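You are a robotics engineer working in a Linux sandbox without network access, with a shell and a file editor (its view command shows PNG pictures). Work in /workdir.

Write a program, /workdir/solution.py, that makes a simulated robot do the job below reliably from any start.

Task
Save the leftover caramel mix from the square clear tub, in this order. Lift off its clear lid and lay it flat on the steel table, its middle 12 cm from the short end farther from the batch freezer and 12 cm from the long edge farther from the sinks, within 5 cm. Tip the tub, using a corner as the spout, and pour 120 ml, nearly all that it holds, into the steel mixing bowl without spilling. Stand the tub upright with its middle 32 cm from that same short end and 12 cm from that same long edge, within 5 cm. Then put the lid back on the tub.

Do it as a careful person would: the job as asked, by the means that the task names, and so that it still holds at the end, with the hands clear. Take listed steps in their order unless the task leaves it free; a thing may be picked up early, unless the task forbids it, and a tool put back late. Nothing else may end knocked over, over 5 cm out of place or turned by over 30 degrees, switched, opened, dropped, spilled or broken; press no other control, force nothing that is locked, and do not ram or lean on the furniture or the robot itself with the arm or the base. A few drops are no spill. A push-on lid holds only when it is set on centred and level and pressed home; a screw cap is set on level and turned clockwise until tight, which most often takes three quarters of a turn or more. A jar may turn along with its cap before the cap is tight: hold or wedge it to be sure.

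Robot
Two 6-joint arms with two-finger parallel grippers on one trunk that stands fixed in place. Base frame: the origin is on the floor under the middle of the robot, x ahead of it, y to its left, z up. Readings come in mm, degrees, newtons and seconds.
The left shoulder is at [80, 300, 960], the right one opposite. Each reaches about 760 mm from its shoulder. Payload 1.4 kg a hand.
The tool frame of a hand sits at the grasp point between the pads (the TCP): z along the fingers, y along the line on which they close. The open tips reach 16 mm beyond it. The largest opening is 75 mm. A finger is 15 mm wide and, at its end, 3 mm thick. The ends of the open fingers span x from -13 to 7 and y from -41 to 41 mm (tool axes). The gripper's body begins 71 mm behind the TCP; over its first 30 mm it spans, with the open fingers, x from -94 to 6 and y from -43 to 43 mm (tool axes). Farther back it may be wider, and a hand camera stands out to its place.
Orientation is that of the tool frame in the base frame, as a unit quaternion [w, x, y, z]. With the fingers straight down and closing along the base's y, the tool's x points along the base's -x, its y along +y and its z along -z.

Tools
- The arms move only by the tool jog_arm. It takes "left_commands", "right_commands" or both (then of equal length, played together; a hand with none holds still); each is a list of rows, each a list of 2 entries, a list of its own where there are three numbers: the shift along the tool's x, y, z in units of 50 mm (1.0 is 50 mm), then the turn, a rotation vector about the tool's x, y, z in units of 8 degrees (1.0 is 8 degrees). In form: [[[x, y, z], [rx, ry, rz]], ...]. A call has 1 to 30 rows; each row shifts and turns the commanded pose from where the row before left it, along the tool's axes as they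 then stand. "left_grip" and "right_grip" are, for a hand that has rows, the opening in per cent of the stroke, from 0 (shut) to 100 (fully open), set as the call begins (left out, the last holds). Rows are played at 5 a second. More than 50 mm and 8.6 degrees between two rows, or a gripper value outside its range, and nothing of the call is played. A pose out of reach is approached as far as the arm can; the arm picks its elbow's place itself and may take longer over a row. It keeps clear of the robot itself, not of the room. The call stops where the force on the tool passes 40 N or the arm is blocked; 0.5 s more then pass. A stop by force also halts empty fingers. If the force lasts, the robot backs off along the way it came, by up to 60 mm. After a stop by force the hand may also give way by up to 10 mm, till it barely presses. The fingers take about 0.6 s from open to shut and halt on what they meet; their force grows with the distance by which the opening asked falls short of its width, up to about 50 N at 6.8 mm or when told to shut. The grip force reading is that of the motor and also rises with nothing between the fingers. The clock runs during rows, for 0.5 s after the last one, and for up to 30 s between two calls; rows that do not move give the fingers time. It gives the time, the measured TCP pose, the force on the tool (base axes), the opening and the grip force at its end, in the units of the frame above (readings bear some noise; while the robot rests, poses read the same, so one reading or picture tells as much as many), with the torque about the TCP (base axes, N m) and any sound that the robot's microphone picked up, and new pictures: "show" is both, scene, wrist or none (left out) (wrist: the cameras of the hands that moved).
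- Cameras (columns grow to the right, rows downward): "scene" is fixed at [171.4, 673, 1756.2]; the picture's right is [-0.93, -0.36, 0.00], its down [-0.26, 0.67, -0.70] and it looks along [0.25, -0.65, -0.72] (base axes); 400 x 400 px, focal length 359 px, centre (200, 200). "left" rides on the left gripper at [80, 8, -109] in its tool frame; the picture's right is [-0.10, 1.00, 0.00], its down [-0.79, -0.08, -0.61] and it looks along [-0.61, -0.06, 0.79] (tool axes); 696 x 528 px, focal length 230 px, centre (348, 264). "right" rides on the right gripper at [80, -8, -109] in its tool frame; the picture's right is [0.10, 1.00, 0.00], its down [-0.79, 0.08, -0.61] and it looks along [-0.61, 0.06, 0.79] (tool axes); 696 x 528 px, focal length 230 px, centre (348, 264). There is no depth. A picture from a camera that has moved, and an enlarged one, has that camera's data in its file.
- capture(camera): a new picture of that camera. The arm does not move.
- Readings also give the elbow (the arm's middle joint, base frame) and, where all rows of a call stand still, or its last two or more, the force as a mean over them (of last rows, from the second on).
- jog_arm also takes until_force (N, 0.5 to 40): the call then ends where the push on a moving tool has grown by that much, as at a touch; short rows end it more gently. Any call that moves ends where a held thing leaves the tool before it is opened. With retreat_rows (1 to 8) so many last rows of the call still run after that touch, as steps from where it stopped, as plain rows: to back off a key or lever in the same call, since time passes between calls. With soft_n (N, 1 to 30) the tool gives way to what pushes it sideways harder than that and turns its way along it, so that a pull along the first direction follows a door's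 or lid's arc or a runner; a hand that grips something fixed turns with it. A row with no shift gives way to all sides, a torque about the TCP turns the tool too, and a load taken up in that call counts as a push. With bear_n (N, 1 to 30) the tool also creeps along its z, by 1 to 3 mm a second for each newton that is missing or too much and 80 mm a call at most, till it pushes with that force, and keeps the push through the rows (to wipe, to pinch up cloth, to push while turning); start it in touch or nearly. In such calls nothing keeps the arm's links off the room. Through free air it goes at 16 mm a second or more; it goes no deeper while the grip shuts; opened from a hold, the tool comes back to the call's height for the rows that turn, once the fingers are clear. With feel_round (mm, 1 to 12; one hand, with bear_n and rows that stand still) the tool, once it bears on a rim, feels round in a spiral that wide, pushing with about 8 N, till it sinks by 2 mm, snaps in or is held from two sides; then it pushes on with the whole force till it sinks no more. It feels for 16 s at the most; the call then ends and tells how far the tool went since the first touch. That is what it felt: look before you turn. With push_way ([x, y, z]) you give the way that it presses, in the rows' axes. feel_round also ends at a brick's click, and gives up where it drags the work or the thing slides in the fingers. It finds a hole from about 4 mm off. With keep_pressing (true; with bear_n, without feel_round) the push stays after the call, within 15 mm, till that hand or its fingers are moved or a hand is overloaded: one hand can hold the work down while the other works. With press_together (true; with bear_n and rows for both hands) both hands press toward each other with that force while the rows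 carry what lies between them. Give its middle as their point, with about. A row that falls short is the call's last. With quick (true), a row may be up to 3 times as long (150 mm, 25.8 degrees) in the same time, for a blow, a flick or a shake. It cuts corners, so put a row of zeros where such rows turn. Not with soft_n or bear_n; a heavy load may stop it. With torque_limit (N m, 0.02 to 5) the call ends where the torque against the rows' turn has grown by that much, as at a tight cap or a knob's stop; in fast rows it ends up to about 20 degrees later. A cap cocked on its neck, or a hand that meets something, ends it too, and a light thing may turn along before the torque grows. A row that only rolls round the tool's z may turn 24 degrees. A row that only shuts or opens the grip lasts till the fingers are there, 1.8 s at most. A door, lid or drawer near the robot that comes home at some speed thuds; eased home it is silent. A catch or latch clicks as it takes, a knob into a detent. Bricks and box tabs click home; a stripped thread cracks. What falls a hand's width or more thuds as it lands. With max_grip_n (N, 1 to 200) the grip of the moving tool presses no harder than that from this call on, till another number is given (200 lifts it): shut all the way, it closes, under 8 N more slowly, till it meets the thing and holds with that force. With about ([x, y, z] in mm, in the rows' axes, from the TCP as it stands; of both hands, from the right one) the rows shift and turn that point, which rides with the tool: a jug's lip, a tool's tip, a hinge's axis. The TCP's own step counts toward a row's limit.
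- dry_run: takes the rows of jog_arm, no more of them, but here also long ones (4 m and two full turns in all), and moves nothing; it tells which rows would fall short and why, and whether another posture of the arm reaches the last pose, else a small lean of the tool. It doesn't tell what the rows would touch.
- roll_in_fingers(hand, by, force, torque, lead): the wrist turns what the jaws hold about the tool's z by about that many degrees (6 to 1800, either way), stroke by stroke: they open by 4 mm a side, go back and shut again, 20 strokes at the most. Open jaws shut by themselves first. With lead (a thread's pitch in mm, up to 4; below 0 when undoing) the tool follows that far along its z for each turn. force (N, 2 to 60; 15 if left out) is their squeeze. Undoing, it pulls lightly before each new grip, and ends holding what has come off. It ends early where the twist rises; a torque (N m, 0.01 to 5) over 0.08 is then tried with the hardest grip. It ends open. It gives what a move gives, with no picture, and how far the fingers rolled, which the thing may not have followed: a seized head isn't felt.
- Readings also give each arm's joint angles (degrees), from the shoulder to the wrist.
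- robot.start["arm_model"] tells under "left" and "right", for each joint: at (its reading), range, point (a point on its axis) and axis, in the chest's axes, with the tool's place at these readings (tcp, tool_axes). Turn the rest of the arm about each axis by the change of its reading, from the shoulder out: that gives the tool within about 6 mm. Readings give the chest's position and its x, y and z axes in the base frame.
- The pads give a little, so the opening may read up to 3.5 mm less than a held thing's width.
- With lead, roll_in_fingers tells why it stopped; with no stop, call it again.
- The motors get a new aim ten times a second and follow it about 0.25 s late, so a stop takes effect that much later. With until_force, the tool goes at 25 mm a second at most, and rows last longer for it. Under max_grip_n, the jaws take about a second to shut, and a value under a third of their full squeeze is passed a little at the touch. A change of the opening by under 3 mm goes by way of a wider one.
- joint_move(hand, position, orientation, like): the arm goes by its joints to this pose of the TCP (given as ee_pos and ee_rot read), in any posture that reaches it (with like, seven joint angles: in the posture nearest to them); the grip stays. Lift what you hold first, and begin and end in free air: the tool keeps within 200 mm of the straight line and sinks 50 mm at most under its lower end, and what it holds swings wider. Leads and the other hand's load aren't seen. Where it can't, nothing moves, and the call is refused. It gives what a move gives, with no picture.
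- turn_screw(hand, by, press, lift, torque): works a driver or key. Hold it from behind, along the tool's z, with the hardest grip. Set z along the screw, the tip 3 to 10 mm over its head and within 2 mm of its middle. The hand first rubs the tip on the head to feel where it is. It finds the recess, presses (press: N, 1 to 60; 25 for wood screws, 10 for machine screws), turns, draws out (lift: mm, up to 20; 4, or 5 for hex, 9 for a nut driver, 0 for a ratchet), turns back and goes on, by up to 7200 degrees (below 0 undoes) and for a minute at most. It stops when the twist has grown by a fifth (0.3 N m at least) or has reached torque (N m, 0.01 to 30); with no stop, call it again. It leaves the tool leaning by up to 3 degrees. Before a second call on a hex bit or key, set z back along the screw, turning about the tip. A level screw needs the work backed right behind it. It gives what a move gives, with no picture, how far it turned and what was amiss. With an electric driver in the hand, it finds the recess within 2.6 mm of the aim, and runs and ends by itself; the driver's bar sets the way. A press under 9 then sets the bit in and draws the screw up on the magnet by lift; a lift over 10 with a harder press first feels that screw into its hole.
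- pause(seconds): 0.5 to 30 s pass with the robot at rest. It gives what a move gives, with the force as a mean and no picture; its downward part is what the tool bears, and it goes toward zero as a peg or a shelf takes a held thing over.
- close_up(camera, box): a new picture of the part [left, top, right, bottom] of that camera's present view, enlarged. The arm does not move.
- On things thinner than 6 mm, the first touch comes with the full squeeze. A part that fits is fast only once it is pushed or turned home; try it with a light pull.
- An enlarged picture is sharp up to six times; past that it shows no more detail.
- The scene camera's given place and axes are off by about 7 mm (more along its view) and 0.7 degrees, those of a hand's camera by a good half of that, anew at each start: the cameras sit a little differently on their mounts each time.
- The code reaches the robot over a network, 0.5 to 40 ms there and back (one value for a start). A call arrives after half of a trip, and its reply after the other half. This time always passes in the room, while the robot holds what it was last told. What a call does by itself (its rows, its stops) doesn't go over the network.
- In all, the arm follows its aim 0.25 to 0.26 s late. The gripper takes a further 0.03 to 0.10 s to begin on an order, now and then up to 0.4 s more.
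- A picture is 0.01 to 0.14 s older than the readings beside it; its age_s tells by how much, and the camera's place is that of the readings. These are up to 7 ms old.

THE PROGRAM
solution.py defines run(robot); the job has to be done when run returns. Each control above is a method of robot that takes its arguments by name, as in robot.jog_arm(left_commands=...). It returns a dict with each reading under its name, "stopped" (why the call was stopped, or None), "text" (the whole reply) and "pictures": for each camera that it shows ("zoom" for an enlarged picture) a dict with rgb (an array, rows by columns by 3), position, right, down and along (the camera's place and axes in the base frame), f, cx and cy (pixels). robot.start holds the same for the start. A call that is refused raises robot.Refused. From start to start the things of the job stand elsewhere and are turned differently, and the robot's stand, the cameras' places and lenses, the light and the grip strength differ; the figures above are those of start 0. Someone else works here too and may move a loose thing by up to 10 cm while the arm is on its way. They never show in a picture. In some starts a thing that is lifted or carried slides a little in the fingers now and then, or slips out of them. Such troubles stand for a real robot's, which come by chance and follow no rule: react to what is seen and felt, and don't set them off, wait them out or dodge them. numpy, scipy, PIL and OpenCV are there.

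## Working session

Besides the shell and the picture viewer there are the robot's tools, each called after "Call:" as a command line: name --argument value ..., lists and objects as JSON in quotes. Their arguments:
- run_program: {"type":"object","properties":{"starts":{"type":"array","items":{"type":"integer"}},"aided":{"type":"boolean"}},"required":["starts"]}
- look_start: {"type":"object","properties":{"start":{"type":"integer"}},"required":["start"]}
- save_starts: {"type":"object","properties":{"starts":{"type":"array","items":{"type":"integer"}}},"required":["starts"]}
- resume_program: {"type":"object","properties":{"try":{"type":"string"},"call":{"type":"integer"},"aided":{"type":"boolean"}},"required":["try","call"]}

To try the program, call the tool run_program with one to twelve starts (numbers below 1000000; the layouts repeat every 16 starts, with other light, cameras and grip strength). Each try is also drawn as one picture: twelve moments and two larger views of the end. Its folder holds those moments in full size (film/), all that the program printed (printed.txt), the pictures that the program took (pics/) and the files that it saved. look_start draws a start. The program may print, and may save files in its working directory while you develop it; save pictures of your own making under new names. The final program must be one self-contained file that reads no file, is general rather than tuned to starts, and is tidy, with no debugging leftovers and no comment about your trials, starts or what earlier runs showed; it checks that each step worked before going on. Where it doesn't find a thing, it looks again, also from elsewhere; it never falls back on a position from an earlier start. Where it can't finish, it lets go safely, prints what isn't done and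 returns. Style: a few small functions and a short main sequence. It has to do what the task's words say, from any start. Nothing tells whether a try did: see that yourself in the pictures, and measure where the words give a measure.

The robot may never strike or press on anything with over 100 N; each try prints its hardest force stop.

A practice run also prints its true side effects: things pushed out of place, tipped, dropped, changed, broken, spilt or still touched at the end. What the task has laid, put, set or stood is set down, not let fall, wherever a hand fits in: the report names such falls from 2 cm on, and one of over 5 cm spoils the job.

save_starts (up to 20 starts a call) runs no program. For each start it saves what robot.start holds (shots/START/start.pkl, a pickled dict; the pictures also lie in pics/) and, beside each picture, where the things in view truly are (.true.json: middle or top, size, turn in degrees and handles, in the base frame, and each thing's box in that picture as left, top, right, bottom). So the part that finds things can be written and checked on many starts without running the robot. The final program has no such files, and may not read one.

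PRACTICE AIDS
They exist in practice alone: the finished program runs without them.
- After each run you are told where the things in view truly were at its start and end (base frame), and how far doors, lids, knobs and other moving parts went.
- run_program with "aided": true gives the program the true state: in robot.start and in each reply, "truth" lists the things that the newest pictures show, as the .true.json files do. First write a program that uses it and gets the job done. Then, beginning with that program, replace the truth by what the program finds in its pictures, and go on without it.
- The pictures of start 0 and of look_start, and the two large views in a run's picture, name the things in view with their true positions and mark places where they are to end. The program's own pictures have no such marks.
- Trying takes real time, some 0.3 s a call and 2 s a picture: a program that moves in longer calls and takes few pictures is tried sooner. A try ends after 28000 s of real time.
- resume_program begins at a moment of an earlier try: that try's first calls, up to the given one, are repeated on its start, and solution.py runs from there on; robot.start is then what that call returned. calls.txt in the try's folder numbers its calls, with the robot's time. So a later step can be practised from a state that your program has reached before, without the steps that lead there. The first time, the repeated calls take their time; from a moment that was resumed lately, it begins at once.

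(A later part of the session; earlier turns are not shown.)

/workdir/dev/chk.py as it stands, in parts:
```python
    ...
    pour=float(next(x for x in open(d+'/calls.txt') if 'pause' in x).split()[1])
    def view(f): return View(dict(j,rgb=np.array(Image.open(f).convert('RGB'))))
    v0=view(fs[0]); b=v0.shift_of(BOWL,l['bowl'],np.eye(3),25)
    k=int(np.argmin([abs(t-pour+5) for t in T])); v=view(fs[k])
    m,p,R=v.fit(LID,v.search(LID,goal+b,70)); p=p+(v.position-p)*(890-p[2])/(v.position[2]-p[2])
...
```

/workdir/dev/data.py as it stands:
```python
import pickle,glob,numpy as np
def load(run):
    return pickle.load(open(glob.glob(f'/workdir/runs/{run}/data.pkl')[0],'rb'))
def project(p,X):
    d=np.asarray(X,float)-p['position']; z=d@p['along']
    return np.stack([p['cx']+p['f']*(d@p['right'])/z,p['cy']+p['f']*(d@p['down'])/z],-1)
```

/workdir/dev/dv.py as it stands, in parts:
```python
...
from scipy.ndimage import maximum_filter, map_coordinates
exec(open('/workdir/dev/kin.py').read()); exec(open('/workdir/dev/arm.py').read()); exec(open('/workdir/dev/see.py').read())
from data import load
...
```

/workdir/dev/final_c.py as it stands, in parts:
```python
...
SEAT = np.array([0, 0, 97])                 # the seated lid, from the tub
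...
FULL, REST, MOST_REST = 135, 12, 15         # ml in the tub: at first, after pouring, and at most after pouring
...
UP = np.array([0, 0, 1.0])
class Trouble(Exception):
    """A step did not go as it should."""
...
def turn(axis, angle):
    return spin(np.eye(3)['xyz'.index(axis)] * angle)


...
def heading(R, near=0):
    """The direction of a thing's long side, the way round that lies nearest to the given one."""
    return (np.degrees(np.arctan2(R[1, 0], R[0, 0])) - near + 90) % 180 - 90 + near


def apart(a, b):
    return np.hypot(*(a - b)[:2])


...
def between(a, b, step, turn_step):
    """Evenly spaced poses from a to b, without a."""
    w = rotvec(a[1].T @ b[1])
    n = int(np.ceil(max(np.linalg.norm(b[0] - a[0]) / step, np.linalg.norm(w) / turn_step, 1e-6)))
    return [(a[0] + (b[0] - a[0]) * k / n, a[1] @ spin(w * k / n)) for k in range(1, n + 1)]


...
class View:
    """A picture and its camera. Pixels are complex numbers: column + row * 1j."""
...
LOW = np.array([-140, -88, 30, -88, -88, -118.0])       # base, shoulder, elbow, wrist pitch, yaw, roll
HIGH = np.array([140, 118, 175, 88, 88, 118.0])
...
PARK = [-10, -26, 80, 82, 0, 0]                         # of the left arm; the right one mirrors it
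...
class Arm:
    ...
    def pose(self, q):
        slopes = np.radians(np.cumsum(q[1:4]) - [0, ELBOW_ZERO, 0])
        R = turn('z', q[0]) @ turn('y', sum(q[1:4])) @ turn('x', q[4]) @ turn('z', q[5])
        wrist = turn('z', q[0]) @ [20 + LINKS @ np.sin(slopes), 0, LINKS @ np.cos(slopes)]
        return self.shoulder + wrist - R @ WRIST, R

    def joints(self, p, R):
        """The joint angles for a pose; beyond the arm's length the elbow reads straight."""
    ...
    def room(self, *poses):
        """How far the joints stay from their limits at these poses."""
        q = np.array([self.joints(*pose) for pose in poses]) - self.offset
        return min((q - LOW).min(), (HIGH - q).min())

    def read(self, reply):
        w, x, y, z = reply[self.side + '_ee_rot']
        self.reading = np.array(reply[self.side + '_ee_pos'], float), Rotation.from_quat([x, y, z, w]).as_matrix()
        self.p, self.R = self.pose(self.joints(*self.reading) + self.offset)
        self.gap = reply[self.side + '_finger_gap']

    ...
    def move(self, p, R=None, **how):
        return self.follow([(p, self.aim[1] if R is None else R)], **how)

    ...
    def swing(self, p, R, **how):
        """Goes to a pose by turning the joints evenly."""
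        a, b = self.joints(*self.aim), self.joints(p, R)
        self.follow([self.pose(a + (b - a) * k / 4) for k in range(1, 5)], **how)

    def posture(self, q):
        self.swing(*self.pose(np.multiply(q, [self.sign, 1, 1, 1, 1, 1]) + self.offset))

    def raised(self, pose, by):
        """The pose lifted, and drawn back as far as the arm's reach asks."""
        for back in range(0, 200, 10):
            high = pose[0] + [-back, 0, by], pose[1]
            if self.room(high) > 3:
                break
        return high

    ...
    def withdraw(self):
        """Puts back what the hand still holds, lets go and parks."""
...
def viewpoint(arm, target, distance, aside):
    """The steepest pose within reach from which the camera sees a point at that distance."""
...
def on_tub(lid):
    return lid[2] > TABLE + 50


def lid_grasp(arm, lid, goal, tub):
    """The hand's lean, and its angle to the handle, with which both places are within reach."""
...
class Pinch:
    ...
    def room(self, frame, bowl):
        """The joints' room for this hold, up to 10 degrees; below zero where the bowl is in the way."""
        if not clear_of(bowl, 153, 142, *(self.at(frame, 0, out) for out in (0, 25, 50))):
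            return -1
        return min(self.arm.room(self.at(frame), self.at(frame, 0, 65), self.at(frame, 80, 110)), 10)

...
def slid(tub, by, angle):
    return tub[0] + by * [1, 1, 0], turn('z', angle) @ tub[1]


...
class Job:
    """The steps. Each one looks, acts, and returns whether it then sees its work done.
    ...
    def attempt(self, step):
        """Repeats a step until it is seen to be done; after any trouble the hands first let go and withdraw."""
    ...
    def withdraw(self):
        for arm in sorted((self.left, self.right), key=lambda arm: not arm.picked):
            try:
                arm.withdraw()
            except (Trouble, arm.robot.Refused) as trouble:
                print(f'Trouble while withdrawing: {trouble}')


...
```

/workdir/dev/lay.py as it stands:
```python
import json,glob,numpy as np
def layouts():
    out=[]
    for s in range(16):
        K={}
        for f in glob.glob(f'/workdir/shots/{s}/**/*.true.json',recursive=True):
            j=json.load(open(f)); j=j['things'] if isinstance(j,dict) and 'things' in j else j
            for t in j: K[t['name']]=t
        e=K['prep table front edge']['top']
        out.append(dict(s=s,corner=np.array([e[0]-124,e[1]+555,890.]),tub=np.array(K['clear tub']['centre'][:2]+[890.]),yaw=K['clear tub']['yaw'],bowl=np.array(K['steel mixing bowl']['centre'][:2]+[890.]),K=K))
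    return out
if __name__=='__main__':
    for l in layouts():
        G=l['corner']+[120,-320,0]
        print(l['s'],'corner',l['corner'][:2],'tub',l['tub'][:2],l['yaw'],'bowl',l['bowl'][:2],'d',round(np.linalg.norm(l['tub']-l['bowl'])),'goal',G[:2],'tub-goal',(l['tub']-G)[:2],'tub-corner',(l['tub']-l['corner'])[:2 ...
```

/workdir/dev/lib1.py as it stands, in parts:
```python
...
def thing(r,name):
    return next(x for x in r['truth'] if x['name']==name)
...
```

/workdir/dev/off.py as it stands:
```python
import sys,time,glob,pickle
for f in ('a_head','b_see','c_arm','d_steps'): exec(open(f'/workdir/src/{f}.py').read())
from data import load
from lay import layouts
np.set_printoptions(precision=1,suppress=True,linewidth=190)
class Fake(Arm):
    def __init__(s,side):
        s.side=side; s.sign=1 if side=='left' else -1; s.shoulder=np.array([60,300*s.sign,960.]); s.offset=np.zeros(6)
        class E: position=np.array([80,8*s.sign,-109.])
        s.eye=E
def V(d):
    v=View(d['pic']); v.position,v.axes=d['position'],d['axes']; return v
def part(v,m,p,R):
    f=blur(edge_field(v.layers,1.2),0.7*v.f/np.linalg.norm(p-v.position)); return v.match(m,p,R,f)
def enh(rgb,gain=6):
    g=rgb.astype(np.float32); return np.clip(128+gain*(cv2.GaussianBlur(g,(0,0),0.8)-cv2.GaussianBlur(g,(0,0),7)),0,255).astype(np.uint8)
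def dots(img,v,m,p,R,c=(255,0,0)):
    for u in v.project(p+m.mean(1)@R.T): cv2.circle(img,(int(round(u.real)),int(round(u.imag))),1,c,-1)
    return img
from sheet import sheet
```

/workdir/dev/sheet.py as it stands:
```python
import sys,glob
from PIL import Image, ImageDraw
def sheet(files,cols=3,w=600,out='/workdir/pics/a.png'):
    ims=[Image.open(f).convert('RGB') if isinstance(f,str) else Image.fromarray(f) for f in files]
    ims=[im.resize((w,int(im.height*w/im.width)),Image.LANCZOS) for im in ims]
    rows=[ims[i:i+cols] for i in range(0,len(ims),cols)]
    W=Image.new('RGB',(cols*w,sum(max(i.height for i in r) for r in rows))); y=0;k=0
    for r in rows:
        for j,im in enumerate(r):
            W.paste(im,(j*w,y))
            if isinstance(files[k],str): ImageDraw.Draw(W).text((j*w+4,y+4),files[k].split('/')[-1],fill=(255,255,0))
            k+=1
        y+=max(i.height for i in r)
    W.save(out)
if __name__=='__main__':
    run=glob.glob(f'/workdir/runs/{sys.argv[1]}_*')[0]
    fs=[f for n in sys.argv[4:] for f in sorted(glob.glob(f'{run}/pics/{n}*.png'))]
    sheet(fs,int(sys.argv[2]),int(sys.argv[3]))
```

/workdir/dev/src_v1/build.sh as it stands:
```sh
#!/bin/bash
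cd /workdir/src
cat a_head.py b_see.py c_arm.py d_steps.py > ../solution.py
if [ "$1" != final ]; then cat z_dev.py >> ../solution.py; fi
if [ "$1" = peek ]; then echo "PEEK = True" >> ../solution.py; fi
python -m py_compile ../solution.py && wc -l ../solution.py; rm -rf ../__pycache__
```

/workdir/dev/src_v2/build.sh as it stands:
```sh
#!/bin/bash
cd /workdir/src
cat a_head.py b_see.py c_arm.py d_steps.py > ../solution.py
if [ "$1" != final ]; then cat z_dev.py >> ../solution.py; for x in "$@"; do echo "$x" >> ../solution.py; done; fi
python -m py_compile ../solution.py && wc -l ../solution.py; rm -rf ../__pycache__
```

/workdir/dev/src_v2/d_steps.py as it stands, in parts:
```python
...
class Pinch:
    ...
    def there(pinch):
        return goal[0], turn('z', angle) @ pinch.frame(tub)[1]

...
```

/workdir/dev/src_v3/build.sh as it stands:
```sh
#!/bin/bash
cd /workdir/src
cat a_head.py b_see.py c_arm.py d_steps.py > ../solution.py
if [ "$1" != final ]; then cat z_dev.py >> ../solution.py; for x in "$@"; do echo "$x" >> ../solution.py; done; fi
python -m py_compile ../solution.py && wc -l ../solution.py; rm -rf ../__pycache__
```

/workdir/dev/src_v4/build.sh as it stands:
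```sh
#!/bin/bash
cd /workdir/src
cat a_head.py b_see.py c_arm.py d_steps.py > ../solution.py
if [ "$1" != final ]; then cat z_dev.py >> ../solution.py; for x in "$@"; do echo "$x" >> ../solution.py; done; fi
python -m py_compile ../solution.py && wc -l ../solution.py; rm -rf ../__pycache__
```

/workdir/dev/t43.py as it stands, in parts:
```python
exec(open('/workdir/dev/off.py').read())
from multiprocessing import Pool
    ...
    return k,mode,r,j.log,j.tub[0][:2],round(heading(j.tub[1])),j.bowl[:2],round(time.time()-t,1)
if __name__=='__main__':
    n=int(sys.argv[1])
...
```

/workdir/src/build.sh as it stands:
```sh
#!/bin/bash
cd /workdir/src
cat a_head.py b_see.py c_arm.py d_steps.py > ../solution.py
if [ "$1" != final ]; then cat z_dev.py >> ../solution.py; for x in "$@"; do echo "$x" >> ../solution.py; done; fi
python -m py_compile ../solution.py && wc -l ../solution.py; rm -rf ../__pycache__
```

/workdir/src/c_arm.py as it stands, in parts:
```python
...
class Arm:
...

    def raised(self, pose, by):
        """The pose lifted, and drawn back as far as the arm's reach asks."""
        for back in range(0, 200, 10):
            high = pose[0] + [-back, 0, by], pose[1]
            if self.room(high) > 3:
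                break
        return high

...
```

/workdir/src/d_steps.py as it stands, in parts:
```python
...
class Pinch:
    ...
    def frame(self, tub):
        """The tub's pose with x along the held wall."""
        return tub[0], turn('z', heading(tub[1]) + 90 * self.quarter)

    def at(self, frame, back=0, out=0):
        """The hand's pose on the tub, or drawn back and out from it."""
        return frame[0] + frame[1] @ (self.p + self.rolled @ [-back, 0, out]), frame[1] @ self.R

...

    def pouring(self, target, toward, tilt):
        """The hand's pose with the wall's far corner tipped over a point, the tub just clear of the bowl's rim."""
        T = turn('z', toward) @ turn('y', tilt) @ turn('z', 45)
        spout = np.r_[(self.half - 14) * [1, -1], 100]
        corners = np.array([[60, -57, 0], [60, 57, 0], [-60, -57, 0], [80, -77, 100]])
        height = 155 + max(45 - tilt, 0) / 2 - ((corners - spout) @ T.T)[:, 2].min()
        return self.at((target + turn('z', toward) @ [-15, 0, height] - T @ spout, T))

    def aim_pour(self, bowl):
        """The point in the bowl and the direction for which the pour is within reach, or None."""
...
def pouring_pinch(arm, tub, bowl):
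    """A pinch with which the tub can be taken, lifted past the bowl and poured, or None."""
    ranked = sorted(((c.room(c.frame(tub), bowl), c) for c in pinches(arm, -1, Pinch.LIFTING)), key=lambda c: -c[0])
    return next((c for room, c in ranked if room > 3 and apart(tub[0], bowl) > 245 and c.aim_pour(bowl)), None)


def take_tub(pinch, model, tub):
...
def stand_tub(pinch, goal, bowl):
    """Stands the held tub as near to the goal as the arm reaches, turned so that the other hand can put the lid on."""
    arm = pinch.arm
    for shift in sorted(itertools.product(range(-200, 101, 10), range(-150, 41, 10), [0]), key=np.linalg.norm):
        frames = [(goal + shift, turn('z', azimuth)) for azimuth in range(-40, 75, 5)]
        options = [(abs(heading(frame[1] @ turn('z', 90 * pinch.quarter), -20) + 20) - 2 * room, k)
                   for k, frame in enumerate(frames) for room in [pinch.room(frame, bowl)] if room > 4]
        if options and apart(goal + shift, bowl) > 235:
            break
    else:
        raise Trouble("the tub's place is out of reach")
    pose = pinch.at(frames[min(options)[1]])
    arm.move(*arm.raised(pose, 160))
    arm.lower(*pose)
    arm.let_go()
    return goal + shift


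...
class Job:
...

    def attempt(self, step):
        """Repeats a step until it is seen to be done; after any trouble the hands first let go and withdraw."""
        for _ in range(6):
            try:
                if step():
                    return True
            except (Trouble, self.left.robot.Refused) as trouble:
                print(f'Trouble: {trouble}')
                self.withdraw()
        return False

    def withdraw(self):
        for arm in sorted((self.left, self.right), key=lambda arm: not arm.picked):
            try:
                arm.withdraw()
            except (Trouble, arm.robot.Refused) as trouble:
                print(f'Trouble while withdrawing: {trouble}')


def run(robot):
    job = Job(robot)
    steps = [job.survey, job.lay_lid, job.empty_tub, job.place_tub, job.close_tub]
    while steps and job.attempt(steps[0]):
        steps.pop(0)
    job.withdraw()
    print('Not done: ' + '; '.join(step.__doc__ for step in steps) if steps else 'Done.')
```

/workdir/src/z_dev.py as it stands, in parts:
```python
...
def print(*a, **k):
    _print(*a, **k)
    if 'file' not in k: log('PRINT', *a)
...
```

View /workdir/pics/a.png

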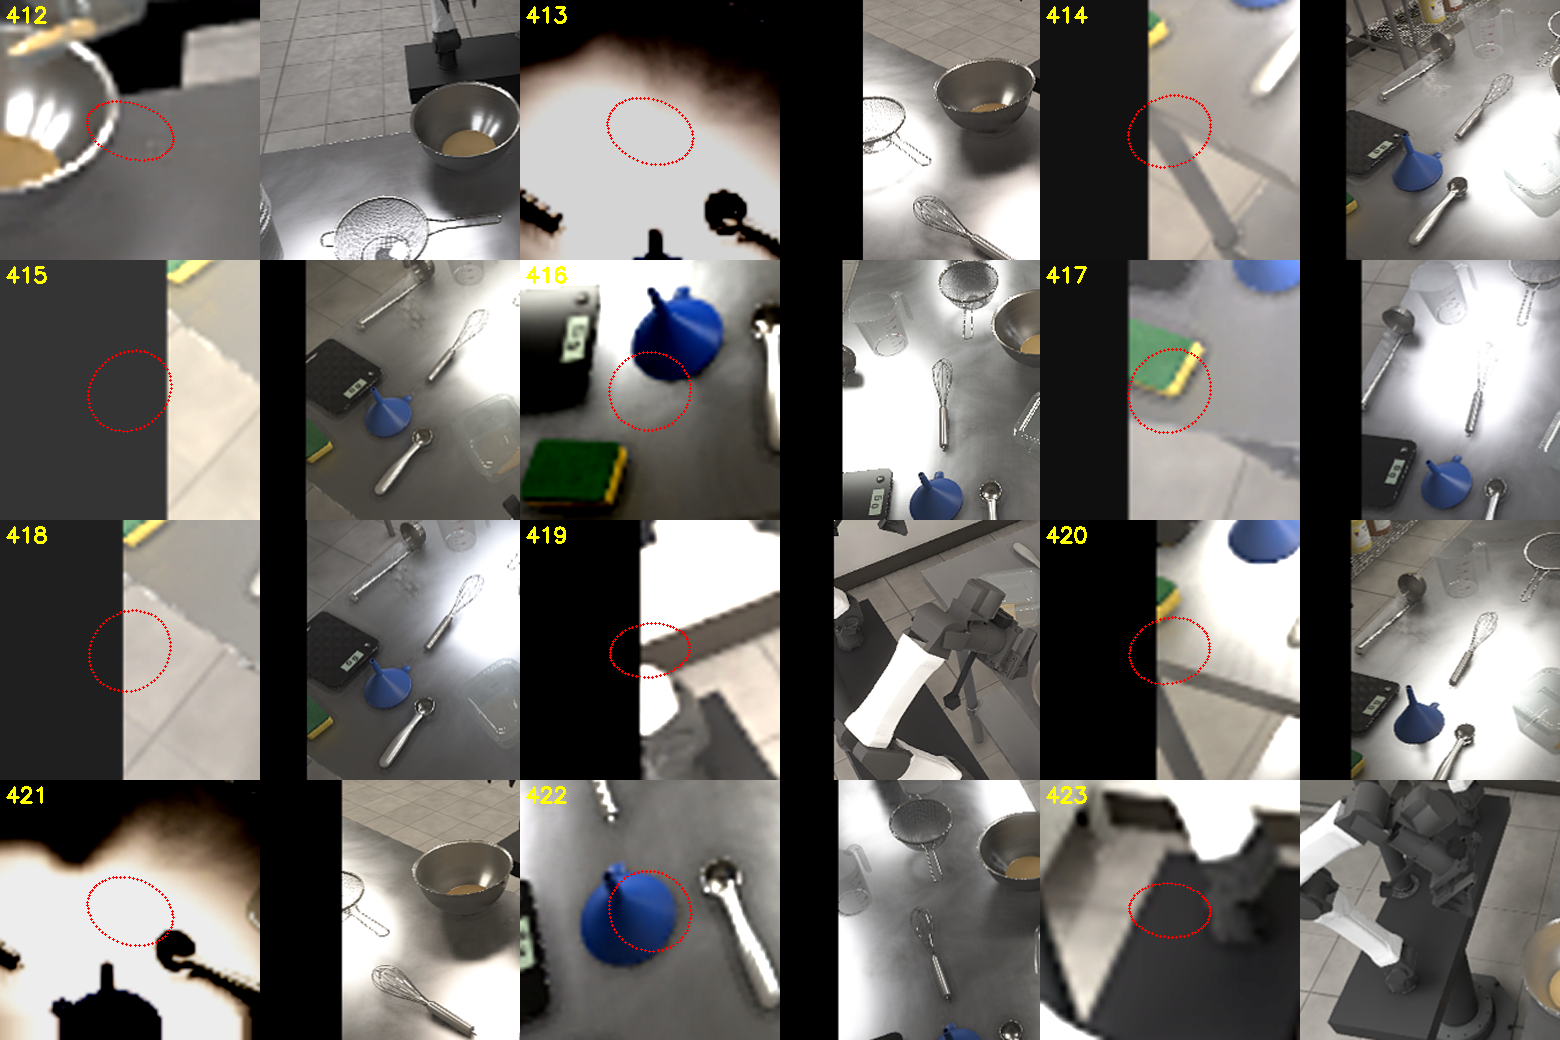

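View /workdir/runs/032_start423/film.png

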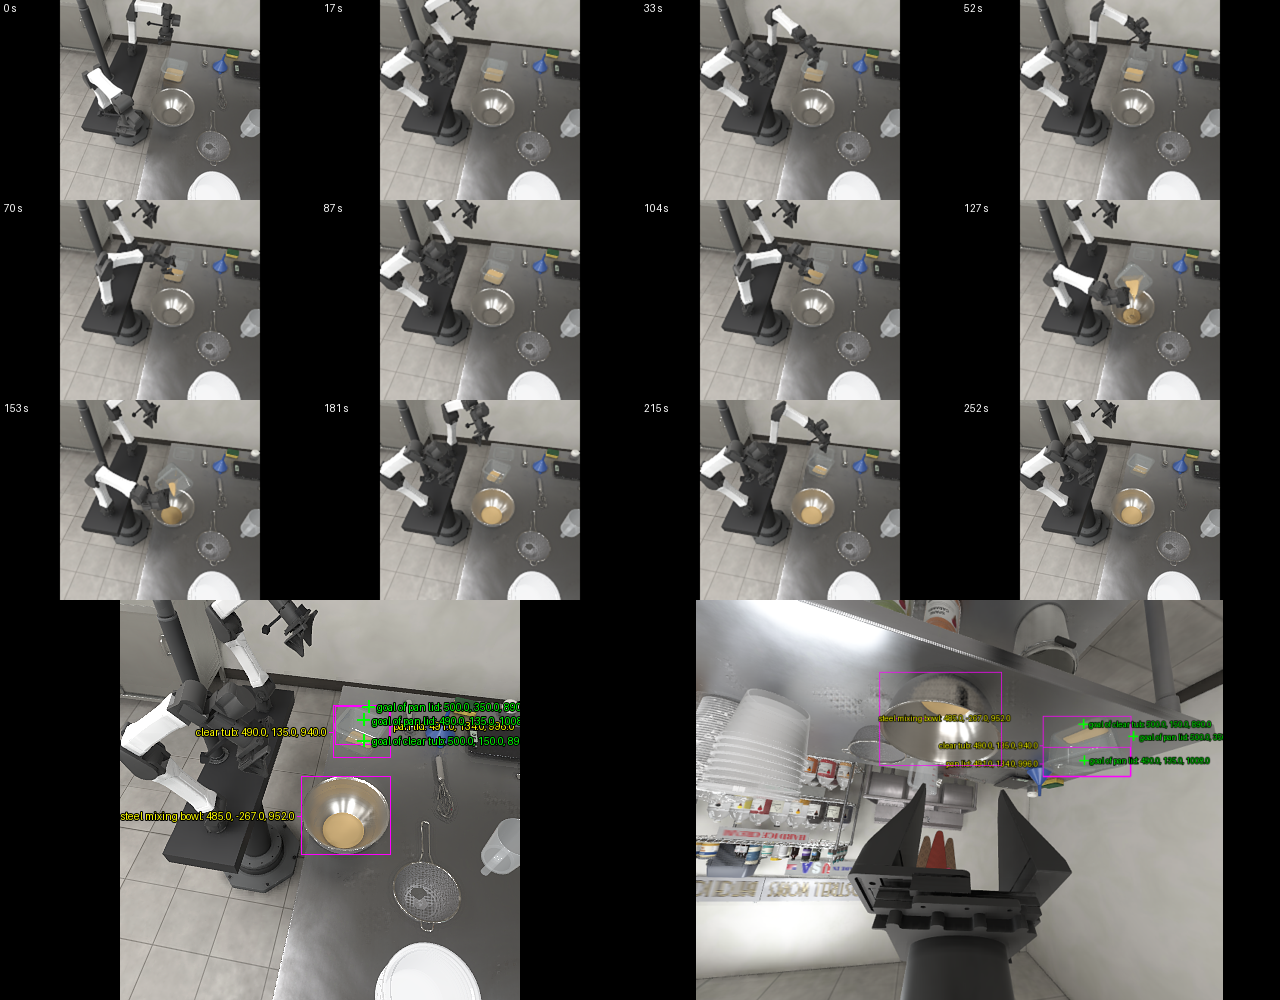

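```bash
cd /workdir/dev; python -c "
from PIL import Image; import glob; print(Image.open(sorted(glob.glob('../runs/032_start423/film/*'))[0]).size)"; python - <<'E'
s=open('chk.py').read()
s=s.replace("def view(f): return View(dict(j,rgb=np.array(Image.open(f).convert('RGB'))))","""def view(f):
        a=np.array(Image.open(f).convert('RGB')); h,w=a.shape[:2]; a=a[:,(w-h)//2:(w+h)//2]
        return View(dict(j,rgb=cv2.resize(a,(400,400),interpolation=cv2.INTER_AREA)))""")
open('chk.py','w').write(s)
E
python chk.py 032
```

```text
(640, 400)
412 frame 138 s (pour 138) lid match 0.22 off goal [ 4.8 -1.6] pool in bowl 7084
413 frame 102 s (pour 102) lid match 0.25 off goal [ 6.2 -1.3] pool in bowl 2048
414 frame 112 s (pour 106) lid match 0.33 off goal [ 3.2 -0.2] pool in bowl 2808
415 frame 106 s (pour 106) lid match 0.56 off goal [-5.1 -5.3] pool in bowl 9402
416 frame 122 s (pour 136) lid match 0.21 off goal [-37.9  30.2] pool in bowl 6571
417 frame 114 s (pour 109) lid match 0.48 off goal [ 0.1 -7.4] pool in bowl 9011
418 frame 124 s (pour 139) lid match 0.47 off goal [-16.7  -8.6] pool in bowl 9421
419 frame 93 s (pour 101) lid match 0.62 off goal [-13.5  -7.2] pool in bowl 11963
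420 frame 98 s (pour 107) lid match 0.29 off goal [-48.3  50.1] pool in bowl 2634
421 frame 89 s (pour 104) lid match 0.26 off goal [ 8.4 -8.1] pool in bowl 2378
422 frame 89 s (pour 103) lid match 0.31 off goal [-57.2  -0.6] pool in bowl 7140
423 frame 127 s (pour 134) lid match 0.39 off goal [ -6.1 -17.6] pool in bowl 30477
```

View /workdir/pics/a.png

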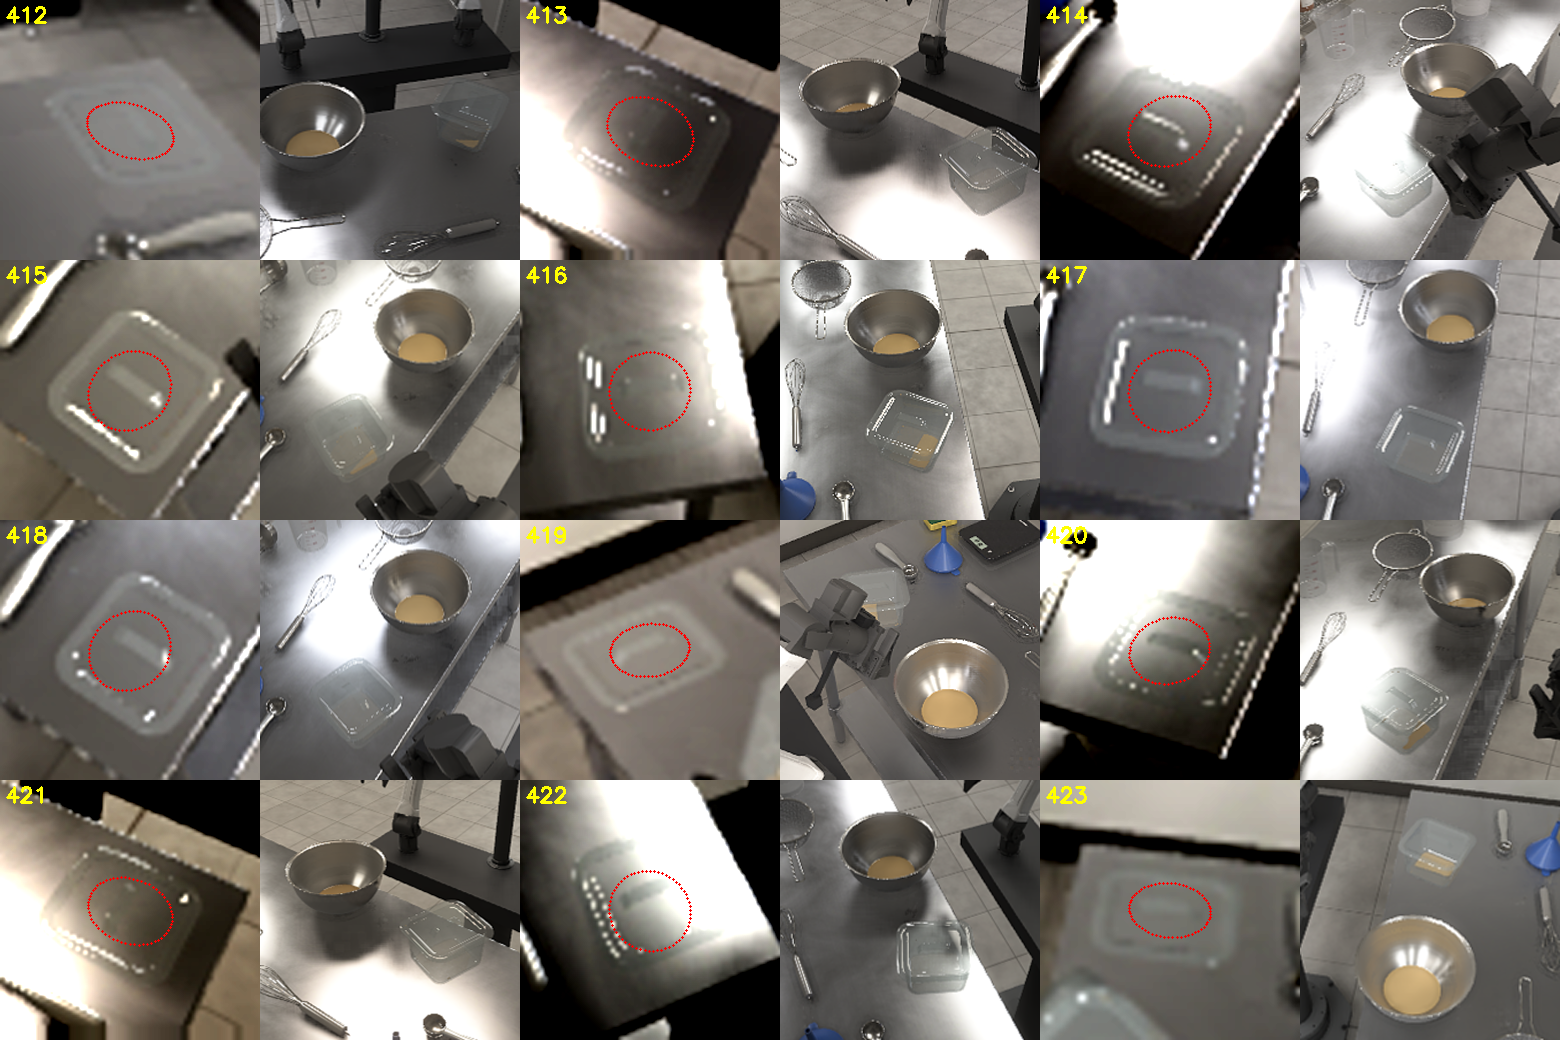

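```bash
cd /workdir/dev; cat > kin.py <<'E'
"""Whole job on ideal joints with true places in the place of seeing: finds gaps in reach."""
exec(open('/workdir/dev/off.py').read())
import traceback,collections
from multiprocessing import Pool
L=layouts()
class Robot:
    class Refused(Exception): pass
    def pause(s,**k): pass
class K(Arm):
    def __init__(s,side,offset):
        Fake.__init__(s,side); s.offset=offset; s.robot=Robot(); s.picked,s.doubted=None,np.zeros(3); s.gap=17
        s.aim=s.pose(np.multiply(PARK,[s.sign,1,1,1,1,1])+offset); s.p,s.R=s.aim; s.low=99
    def settle(s): pass
    def follow(s,poses,step=30,turn_step=6,**k):
        way=[s.aim]
        for g in poses: way+=between(way[-1],g,step,turn_step)
        if poses and s.room(*way[1:])<min(-2,s.room(way[0])-0.5):
            q=np.array([s.joints(*w) for w in way])-s.offset; m=np.minimum(q-LOW,HIGH-q); i,j=np.unravel_index(m.argmin(),m.shape)
            who='.'.join(f.name for f in traceback.extract_stack()[:-1] if f.name not in('move','shift','swing','posture'))
            raise Trouble(f"{who.split('attempt.')[-1]} {s.side} joint {j} {'end' if i==len(way)-1 else 'mid'}|{q[i].round()} {way[-1][0].round()}")
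        s.aim=way[-1]; s.p,s.R=s.aim; return True
    def lower(s,p,R):
        for h in (64,48,36,24): s.move(*s.raised((p,R),h))
        s.move(p+UP*12,R); s.move(p+UP*4,R); return True
W={}
def find(arm,name,model,*places,**k):
    arm.swing(*viewpoint(arm,places[0]+model.mean((0,1))*0.8,340,0)); p,R=W[name]
    return p+np.r_[W['rng'].normal(0,4,2),0],turn('z',heading(R)+W['rng'].normal(0,1))
def confirm(arm,model,thing): return thing[0]+np.r_[W['rng'].normal(0,3,2),0],thing[1]
def watch(arm,tub): arm.posture(PARK); return lambda:None
def spot(arm,model,near): return W['bowl']
def caramel_left(p): W['n']+=1; return 25 if W['n']<W['tips'] else 10
def lid_offset(*a): return 1
def mv(p,ok):
    for _ in range(200):
        a,r=W['rng'].uniform(0,6.28),W['rng'].uniform(25,100); q=p+[r*np.cos(a),r*np.sin(a),0]
        if ok(q): return q
    return p
_put,_stand,_slide,_take,_hold=put_lid,stand_tub,Job.slide,take_lid,hold_over_bowl
def take_lid(arm,lid,goal,tub):
    skew=lid_grasp(arm,lid,goal,tub)[1]; r=_take(arm,lid,goal,tub)
    if on_tub(lid[0]): W['tub']=W['tub'][0],turn('z',skew)@W['tub'][1]
    return r
def put_lid(arm,goal,lean):
    _put(arm,goal,lean); W['lid']=goal
def hold_over_bowl(pinch,bowl):
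    if W['mode']=='bowl2' and not W.get('done'): W['done']=1; W['bowl']=mv(W['bowl'][0],lambda q:q[0]>W['c'][0]+70 and apart(q,W['tub'][0])>225),np.eye(3)
    return _hold(pinch,bowl)
def stand_tub(pinch,goal,bowl):
    arm=pinch.arm; lo=arm.lower
    def lower(p,R): W['R']=R; return lo(p,R)
    arm.lower=lower
    try: place=_stand(pinch,goal,bowl)
    finally: del arm.lower
    W['tub']=place+np.r_[W['rng'].normal(0,7,2),0],W['R']@pinch.R.T@turn('z',90*pinch.quarter+W['rng'].normal(0,4))
    if W['mode']=='lid': W['lid']=mv(W['lid'][0],lambda q:q[0]>W['c'][0]+60 and q[1]<W['c'][1]-60 and apart(q,place)>168),turn('z',W['rng'].normal(0,10))
    return place
def slide(s,by,angle): _slide(s,by,angle); W['tub']=slid(W['tub'],by,angle)
Job.slide=slide
def one(a):
    k,mode=a; rng=np.random.default_rng(k); l=L[k%16]; j=Job.__new__(Job); W.clear(); out=[]
    globals()['print']=lambda *a:out.append(a[0])
    j.left,j.right=(K(s,np.r_[0,0,0,rng.uniform(-5.5,5.5,3)]) for s in ('left','right'))
    tub=l['tub'],turn('z',l['yaw']); W.update(rng=rng,mode=mode,tub=tub,bowl=(l['bowl'].copy(),np.eye(3)),n=0,tips=rng.integers(1,4),c=l['corner'])
    if mode=='tub': W['tub']=tub=mv(tub[0],lambda q:q[0]>l['corner'][0]+70 and apart(q,l['bowl'])>225),turn('z',rng.normal(0,10))@tub[1]
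    if mode=='bowl': W['bowl']=mv(l['bowl'],lambda q:q[0]>l['corner'][0]+70 and apart(q,tub[0])>225),np.eye(3)
    W['lid']=tub[0]+SEAT,tub[1]
    j.tub,j.lid,j.bowl,j.corner,j.pinch,j.shift,j.caramel=tub,W['lid'],l['bowl'].copy(),l['corner']+np.r_[rng.normal(0,5,2),0],None,np.zeros(3),FULL
    steps=[j.lay_lid,j.empty_tub,j.place_tub,j.close_tub]
    while steps and j.attempt(steps[0]): steps.pop(0)
    j.withdraw(); del globals()['print']
    return k,steps[0].__name__ if steps else '',out
if __name__=='__main__':
    n=int(sys.argv[1])
    with Pool(2) as P:
        for mode in sys.argv[2:]:
            R=P.map(one,[(k,mode) for k in range(n)],4)
            print('==',mode,'failed',[(k,k%16,f) for k,f,_ in R if f],'with trouble',sum(bool(o) for _,_,o in R),'of',n)
            C=collections.defaultdict(list)
            for k,_,o in R:
                for t in o: C[t.split('|')[0]].append((k,t.split('|')[-1]))
            for t,v in sorted(C.items(),key=lambda x:-len(x[1])): print('  ',len(set(k for k,_ in v)),t[9:],'layouts',sorted(set(k%16 for k,_ in v)),v[0] if '[' in v[0][1] else v[0][0])
E
OMP_NUM_THREADS=1 timeout 570 python kin.py 256 none lid bowl bowl2 tub | sed -E 's/ +/ /g'
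```

```text
== none failed [] with trouble 7 of 256
 7 empty_tub.lift_tub right joint 3 end layouts [8, 12] (12, '[ 61. 24. 55. 110. 65. 130.] [ 355. -44. 1122.]')
 7 hile withdrawing: withdraw.withdraw right joint 3 end layouts [8, 12] (12, '[ 61. 24. 55. 110. 65. 130.] [ 355. -44. 1122.]')
== lid failed [] with trouble 7 of 256
 7 empty_tub.lift_tub right joint 3 end layouts [8, 12] (12, '[ 61. 24. 55. 110. 65. 130.] [ 355. -44. 1122.]')
 7 hile withdrawing: withdraw.withdraw right joint 3 end layouts [8, 12] (12, '[ 61. 24. 55. 110. 65. 130.] [ 355. -44. 1122.]')
== bowl failed [(56, 8, 'empty_tub')] with trouble 7 of 256
 7 empty_tub.lift_tub right joint 3 end layouts [8] (40, '[ 58. 28. 51. 111. 65. 123.] [ 382. -49. 1127.]')
 7 hile withdrawing: withdraw.withdraw right joint 3 end layouts [8] (40, '[ 58. 28. 51. 111. 65. 123.] [ 382. -49. 1127.]')
 1 hile withdrawing: <module>.Pool.__init__._repopulate_pool._repopulate_pool_static.start._Popen.__init__._launch._bootstrap.run.worker.mapstar.one.withdraw.withdraw right joint 3 end layouts [8] (56, '[ 57. 30. 47. 103. 63. 126.] [ 385. -43. 1122.]')
== bowl2 failed [] with trouble 7 of 256
 7 empty_tub.lift_tub right joint 3 end layouts [8, 12] (12, '[ 61. 24. 55. 110. 65. 130.] [ 355. -44. 1122.]')
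 7 hile withdrawing: withdraw.withdraw right joint 3 end layouts [8, 12] (12, '[ 61. 24. 55. 110. 65. 130.] [ 355. -44. 1122.]')
== tub failed [(173, 13, 'empty_tub')] with trouble 6 of 256
 3 empty_tub.lift_tub right joint 3 end layouts [8, 12, 13] (12, '[ 57. 31. 45. 94. 64. 109.] [ 405. -7. 1122.]')
 3 hile withdrawing: withdraw.withdraw right joint 3 end layouts [8, 12, 13] (12, '[ 57. 31. 45. 94. 64. 109.] [ 405. -7. 1122.]')
 1 the lid is out of reach layouts [4] 132
 1 empty_tub.lift_tub right joint 2 mid layouts [13] (173, '[69. 51. 14. 95. 63. 96.] [ 325. 119. 1122.]')
 1 hile withdrawing: withdraw.withdraw right joint 2 mid layouts [13] (173, '[70. 51. 14. 96. 64. 97.] [ 325. 119. 1122.]')
 1 lay_lid.lid_to_table.move_lid.take_lid.take_lid left joint 3 end layouts [10] (74, '[-80. 35. 38. 101. -50. -91.] [ 226. -70. 1087.]')
 1 hile withdrawing: <module>.Pool.__init__._repopulate_pool._repopulate_pool_static.start._Popen.__init__._launch._bootstrap.run.worker.mapstar.one.withdraw.withdraw right joint 2 mid layouts [13] (173, '[68. 49. 14. 96. 58. 92.] [ 325. 109. 1118.]')
 1 the tub is out of reach layouts [15] 255
```

```bash
cd /workdir && python - <<'E'
f='src/c_arm.py'; s=open(f).read()
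old=s[s.index('    def raised('):s.index('    def lower(')]
new='''    def raised(self, pose, by):
        """The pose lifted, and drawn back as far as the arm's reach asks."""
        options = [(pose[0] + [-back, 0, by], pose[1]) for back in range(0, 200, 10)]
        return next((high for high in options if self.room(high) > 3), None) or max(options, key=self.room)

'''
s=s.replace(old,new)
open(f,'w').write(s)
f='src/d_steps.py'; s=open(f).read()
s=s.replace('''    def pouring(self, target, toward, tilt):''','''    def lifts(self, frame):
        """Whether the tub can be raised above the bowl from there."""
        return self.arm.room(self.arm.raised(self.at(frame), 160)) > 3

    def pouring(self, target, toward, tilt):''')
s=s.replace('''    return next((c for room, c in ranked if room > 3 and apart(tub[0], bowl) > 245 and c.aim_pour(bowl)), None)
''','''    return next((c for room, c in ranked
                 if room > 3 and apart(tub[0], bowl) > 245 and c.lifts(c.frame(tub)) and c.aim_pour(bowl)), None)
''')
s=s.replace('''                   for k, frame in enumerate(frames) for room in [pinch.room(frame, bowl)] if room > 4]
''','''                   for k, frame in enumerate(frames) for room in [pinch.room(frame, bowl)]
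                   if room > 4 and pinch.lifts(frame)]
''')
old=s[s.index('    def attempt(self'):s.index('def run(robot)')]
new='''    def attempt(self, step):
        """Repeats a step until it is seen to be done; after any trouble the hands first let go and withdraw."""
        for _ in range(8):
            try:
                if step():
                    return True
            except (Trouble, self.left.robot.Refused) as trouble:
                print(f'Trouble: {trouble}')
                self.withdraw()
                if self.left.picked or self.right.picked:
                    break
        return False

    def withdraw(self):
        """Parks the arms; one that holds something goes first."""
        for arm in sorted((self.left, self.right), key=lambda arm: not arm.picked):
            for _ in range(3):
                try:
                    arm.withdraw()
                    break
                except (Trouble, arm.robot.Refused) as trouble:
                    print(f'Trouble while withdrawing: {trouble}')


'''
s=s.replace(old,new)
open(f,'w').write(s)
s=open('dev/kin.py').read()
s=s.replace("rng.uniform(-5.5,5.5,3)","rng.uniform(-7,7,3)").replace("    return p+np.r_[W['rng'].normal(0,4,2),0],","    return p+np.r_[W['rng'].normal(0,4,2),0]+W['sh']*(arm.sign<0),").replace("c=l['corner'])","c=l['corner'],sh=np.r_[rng.normal(0,11,2),rng.normal(0,4)])")
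s=s.replace("def spot(arm,model,near): return W['bowl']","def spot(arm,model,near): return W['bowl'][0]+W['sh'],np.eye(3)").replace("W['tub']=place+np.r_","W['tub']=place-W['sh']+np.r_").replace("who.split('attempt.')[-1]","who.split('one.')[-1].replace('attempt.','')")
open('dev/kin.py','w').write(s)
E
cd dev; OMP_NUM_THREADS=1 timeout 575 python kin.py 400 none lid bowl bowl2 tub | sed -E 's/ +/ /g' | cut -c1-220
```

```text
== none failed [] with trouble 0 of 400
== lid failed [] with trouble 2 of 400
 1 the lid is out of reach layouts [1] 193
 1 close_tub.move_lid.take_lid.take_lid left joint 2 end layouts [1] (289, '[ 6. 71. 17. 34. 12. 7.] [736. 357. 931.]')
== bowl failed [] with trouble 1 of 400
 1 empty_tub.pour.hold_over_bowl.hold_over_bowl right joint 2 mid layouts [1] (81, '[ 3. 40. 27. 62. 0. 57.] [ 618. -236. 1128.]')
== bowl2 failed [] with trouble 3 of 400
 2 the tub could not be brought over the bowl layouts [1] 81
 1 empty_tub.pour.hold_over_bowl.hold_over_bowl right joint 2 mid layouts [1] (289, '[ 8. 41. 26. 68. -6. 58.] [ 611. -186. 1127.]')
== tub failed [(22, 6, 'lay_lid'), (75, 11, 'lay_lid'), (82, 2, 'lay_lid'), (233, 9, 'lay_lid'), (258, 2, 'lay_lid')] with trouble 8 of 400
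 7 lay_lid.lid_to_table.move_lid.take_lid.take_lid left joint 3 end layouts [2, 6, 9, 11] (22, '[-63. 49. 14. 105. -39. -63.] [ 342. -68. 1087.]')
 1 lay_lid.lid_to_table.move_lid.take_lid.take_lid left joint 2 mid layouts [2] (82, '[-56. 49. 14. 93. -51. -62.] [ 396. -42. 1087.]')
 1 there is no place from which the tub can be poured layouts [15] 175
```

```bash
cd /workdir && python - <<'E'
f='src/c_arm.py'; s=open(f).read()
old=s[s.index('    def raised('):s.index('    def lower(')]
new='''    def raised(self, pose, by):
        """The pose lifted, and drawn in as far as the arm's reach asks; never to the right, where the bowl is."""
        inward = np.maximum(self.shoulder - pose[0], [-np.inf, 0, 0]) * [1, 1, 0]
        options = [(pose[0] + UP * by + inward / np.linalg.norm(inward) * back, pose[1]) for back in range(0, 200, 10)]
        return next((high for high in options if self.room(high) > 3), None) or max(options, key=self.room)

'''
s=s.replace(old,new)
open(f,'w').write(s)
E
cd dev; OMP_NUM_THREADS=1 timeout 575 python kin.py 400 none lid tub | sed -E 's/ +/ /g' | cut -c1-220
```

```text
== none failed [] with trouble 0 of 400
== lid failed [] with trouble 2 of 400
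 1 the lid is out of reach layouts [1] 193
 1 close_tub.move_lid.take_lid.take_lid left joint 2 end layouts [1] (289, '[ 6. 71. 17. 34. 12. 7.] [736. 357. 931.]')
== tub failed [] with trouble 1 of 400
 1 there is no place from which the tub can be poured layouts [15] 175
```

```bash
cd /workdir && src/build.sh final && awk 'length>120{print FILENAME": "FNR": "length}' solution.py; cp solution.py dev/final_d.py; grep -n -i -E 'print|open\(|pickle|truth|debug|todo|start [0-9]|trial' solution.py; python - <<'E'
import ast,re
src=open('/workdir/solution.py').read(); t=ast.parse(src)
names=[n.name for n in ast.walk(t) if isinstance(n,(ast.FunctionDef,ast.ClassDef))]+[x.id for n in t.body if isinstance(n,ast.Assign) for x in ast.walk(n.targets[0]) if isinstance(x,ast.Name)]+[a.asname or a.name for n in t.body if isinstance(n,(ast.Import,ast.ImportFrom)) for a in n.names]
print('unused',[n for n in names if len(re.findall(r'\b'+n+r'\b',src))<2])
print('longest',sorted(((n.end_lineno-n.lineno+1,n.name) for n in ast.walk(t) if isinstance(n,ast.FunctionDef)),reverse=True)[:5])
E
```

```text
931 ../solution.py
908:                print(f'Trouble: {trouble}')
922:                    print(f'Trouble while withdrawing: {trouble}')
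931:    print('Not done: ' + '; '.join(step.__doc__ for step in steps) if steps else 'Done.')
unused []
longest [(33, 'follow'), (25, 'look_around'), (22, 'empty_tub'), (21, 'confirm'), (17, 'stand_tub')]
```

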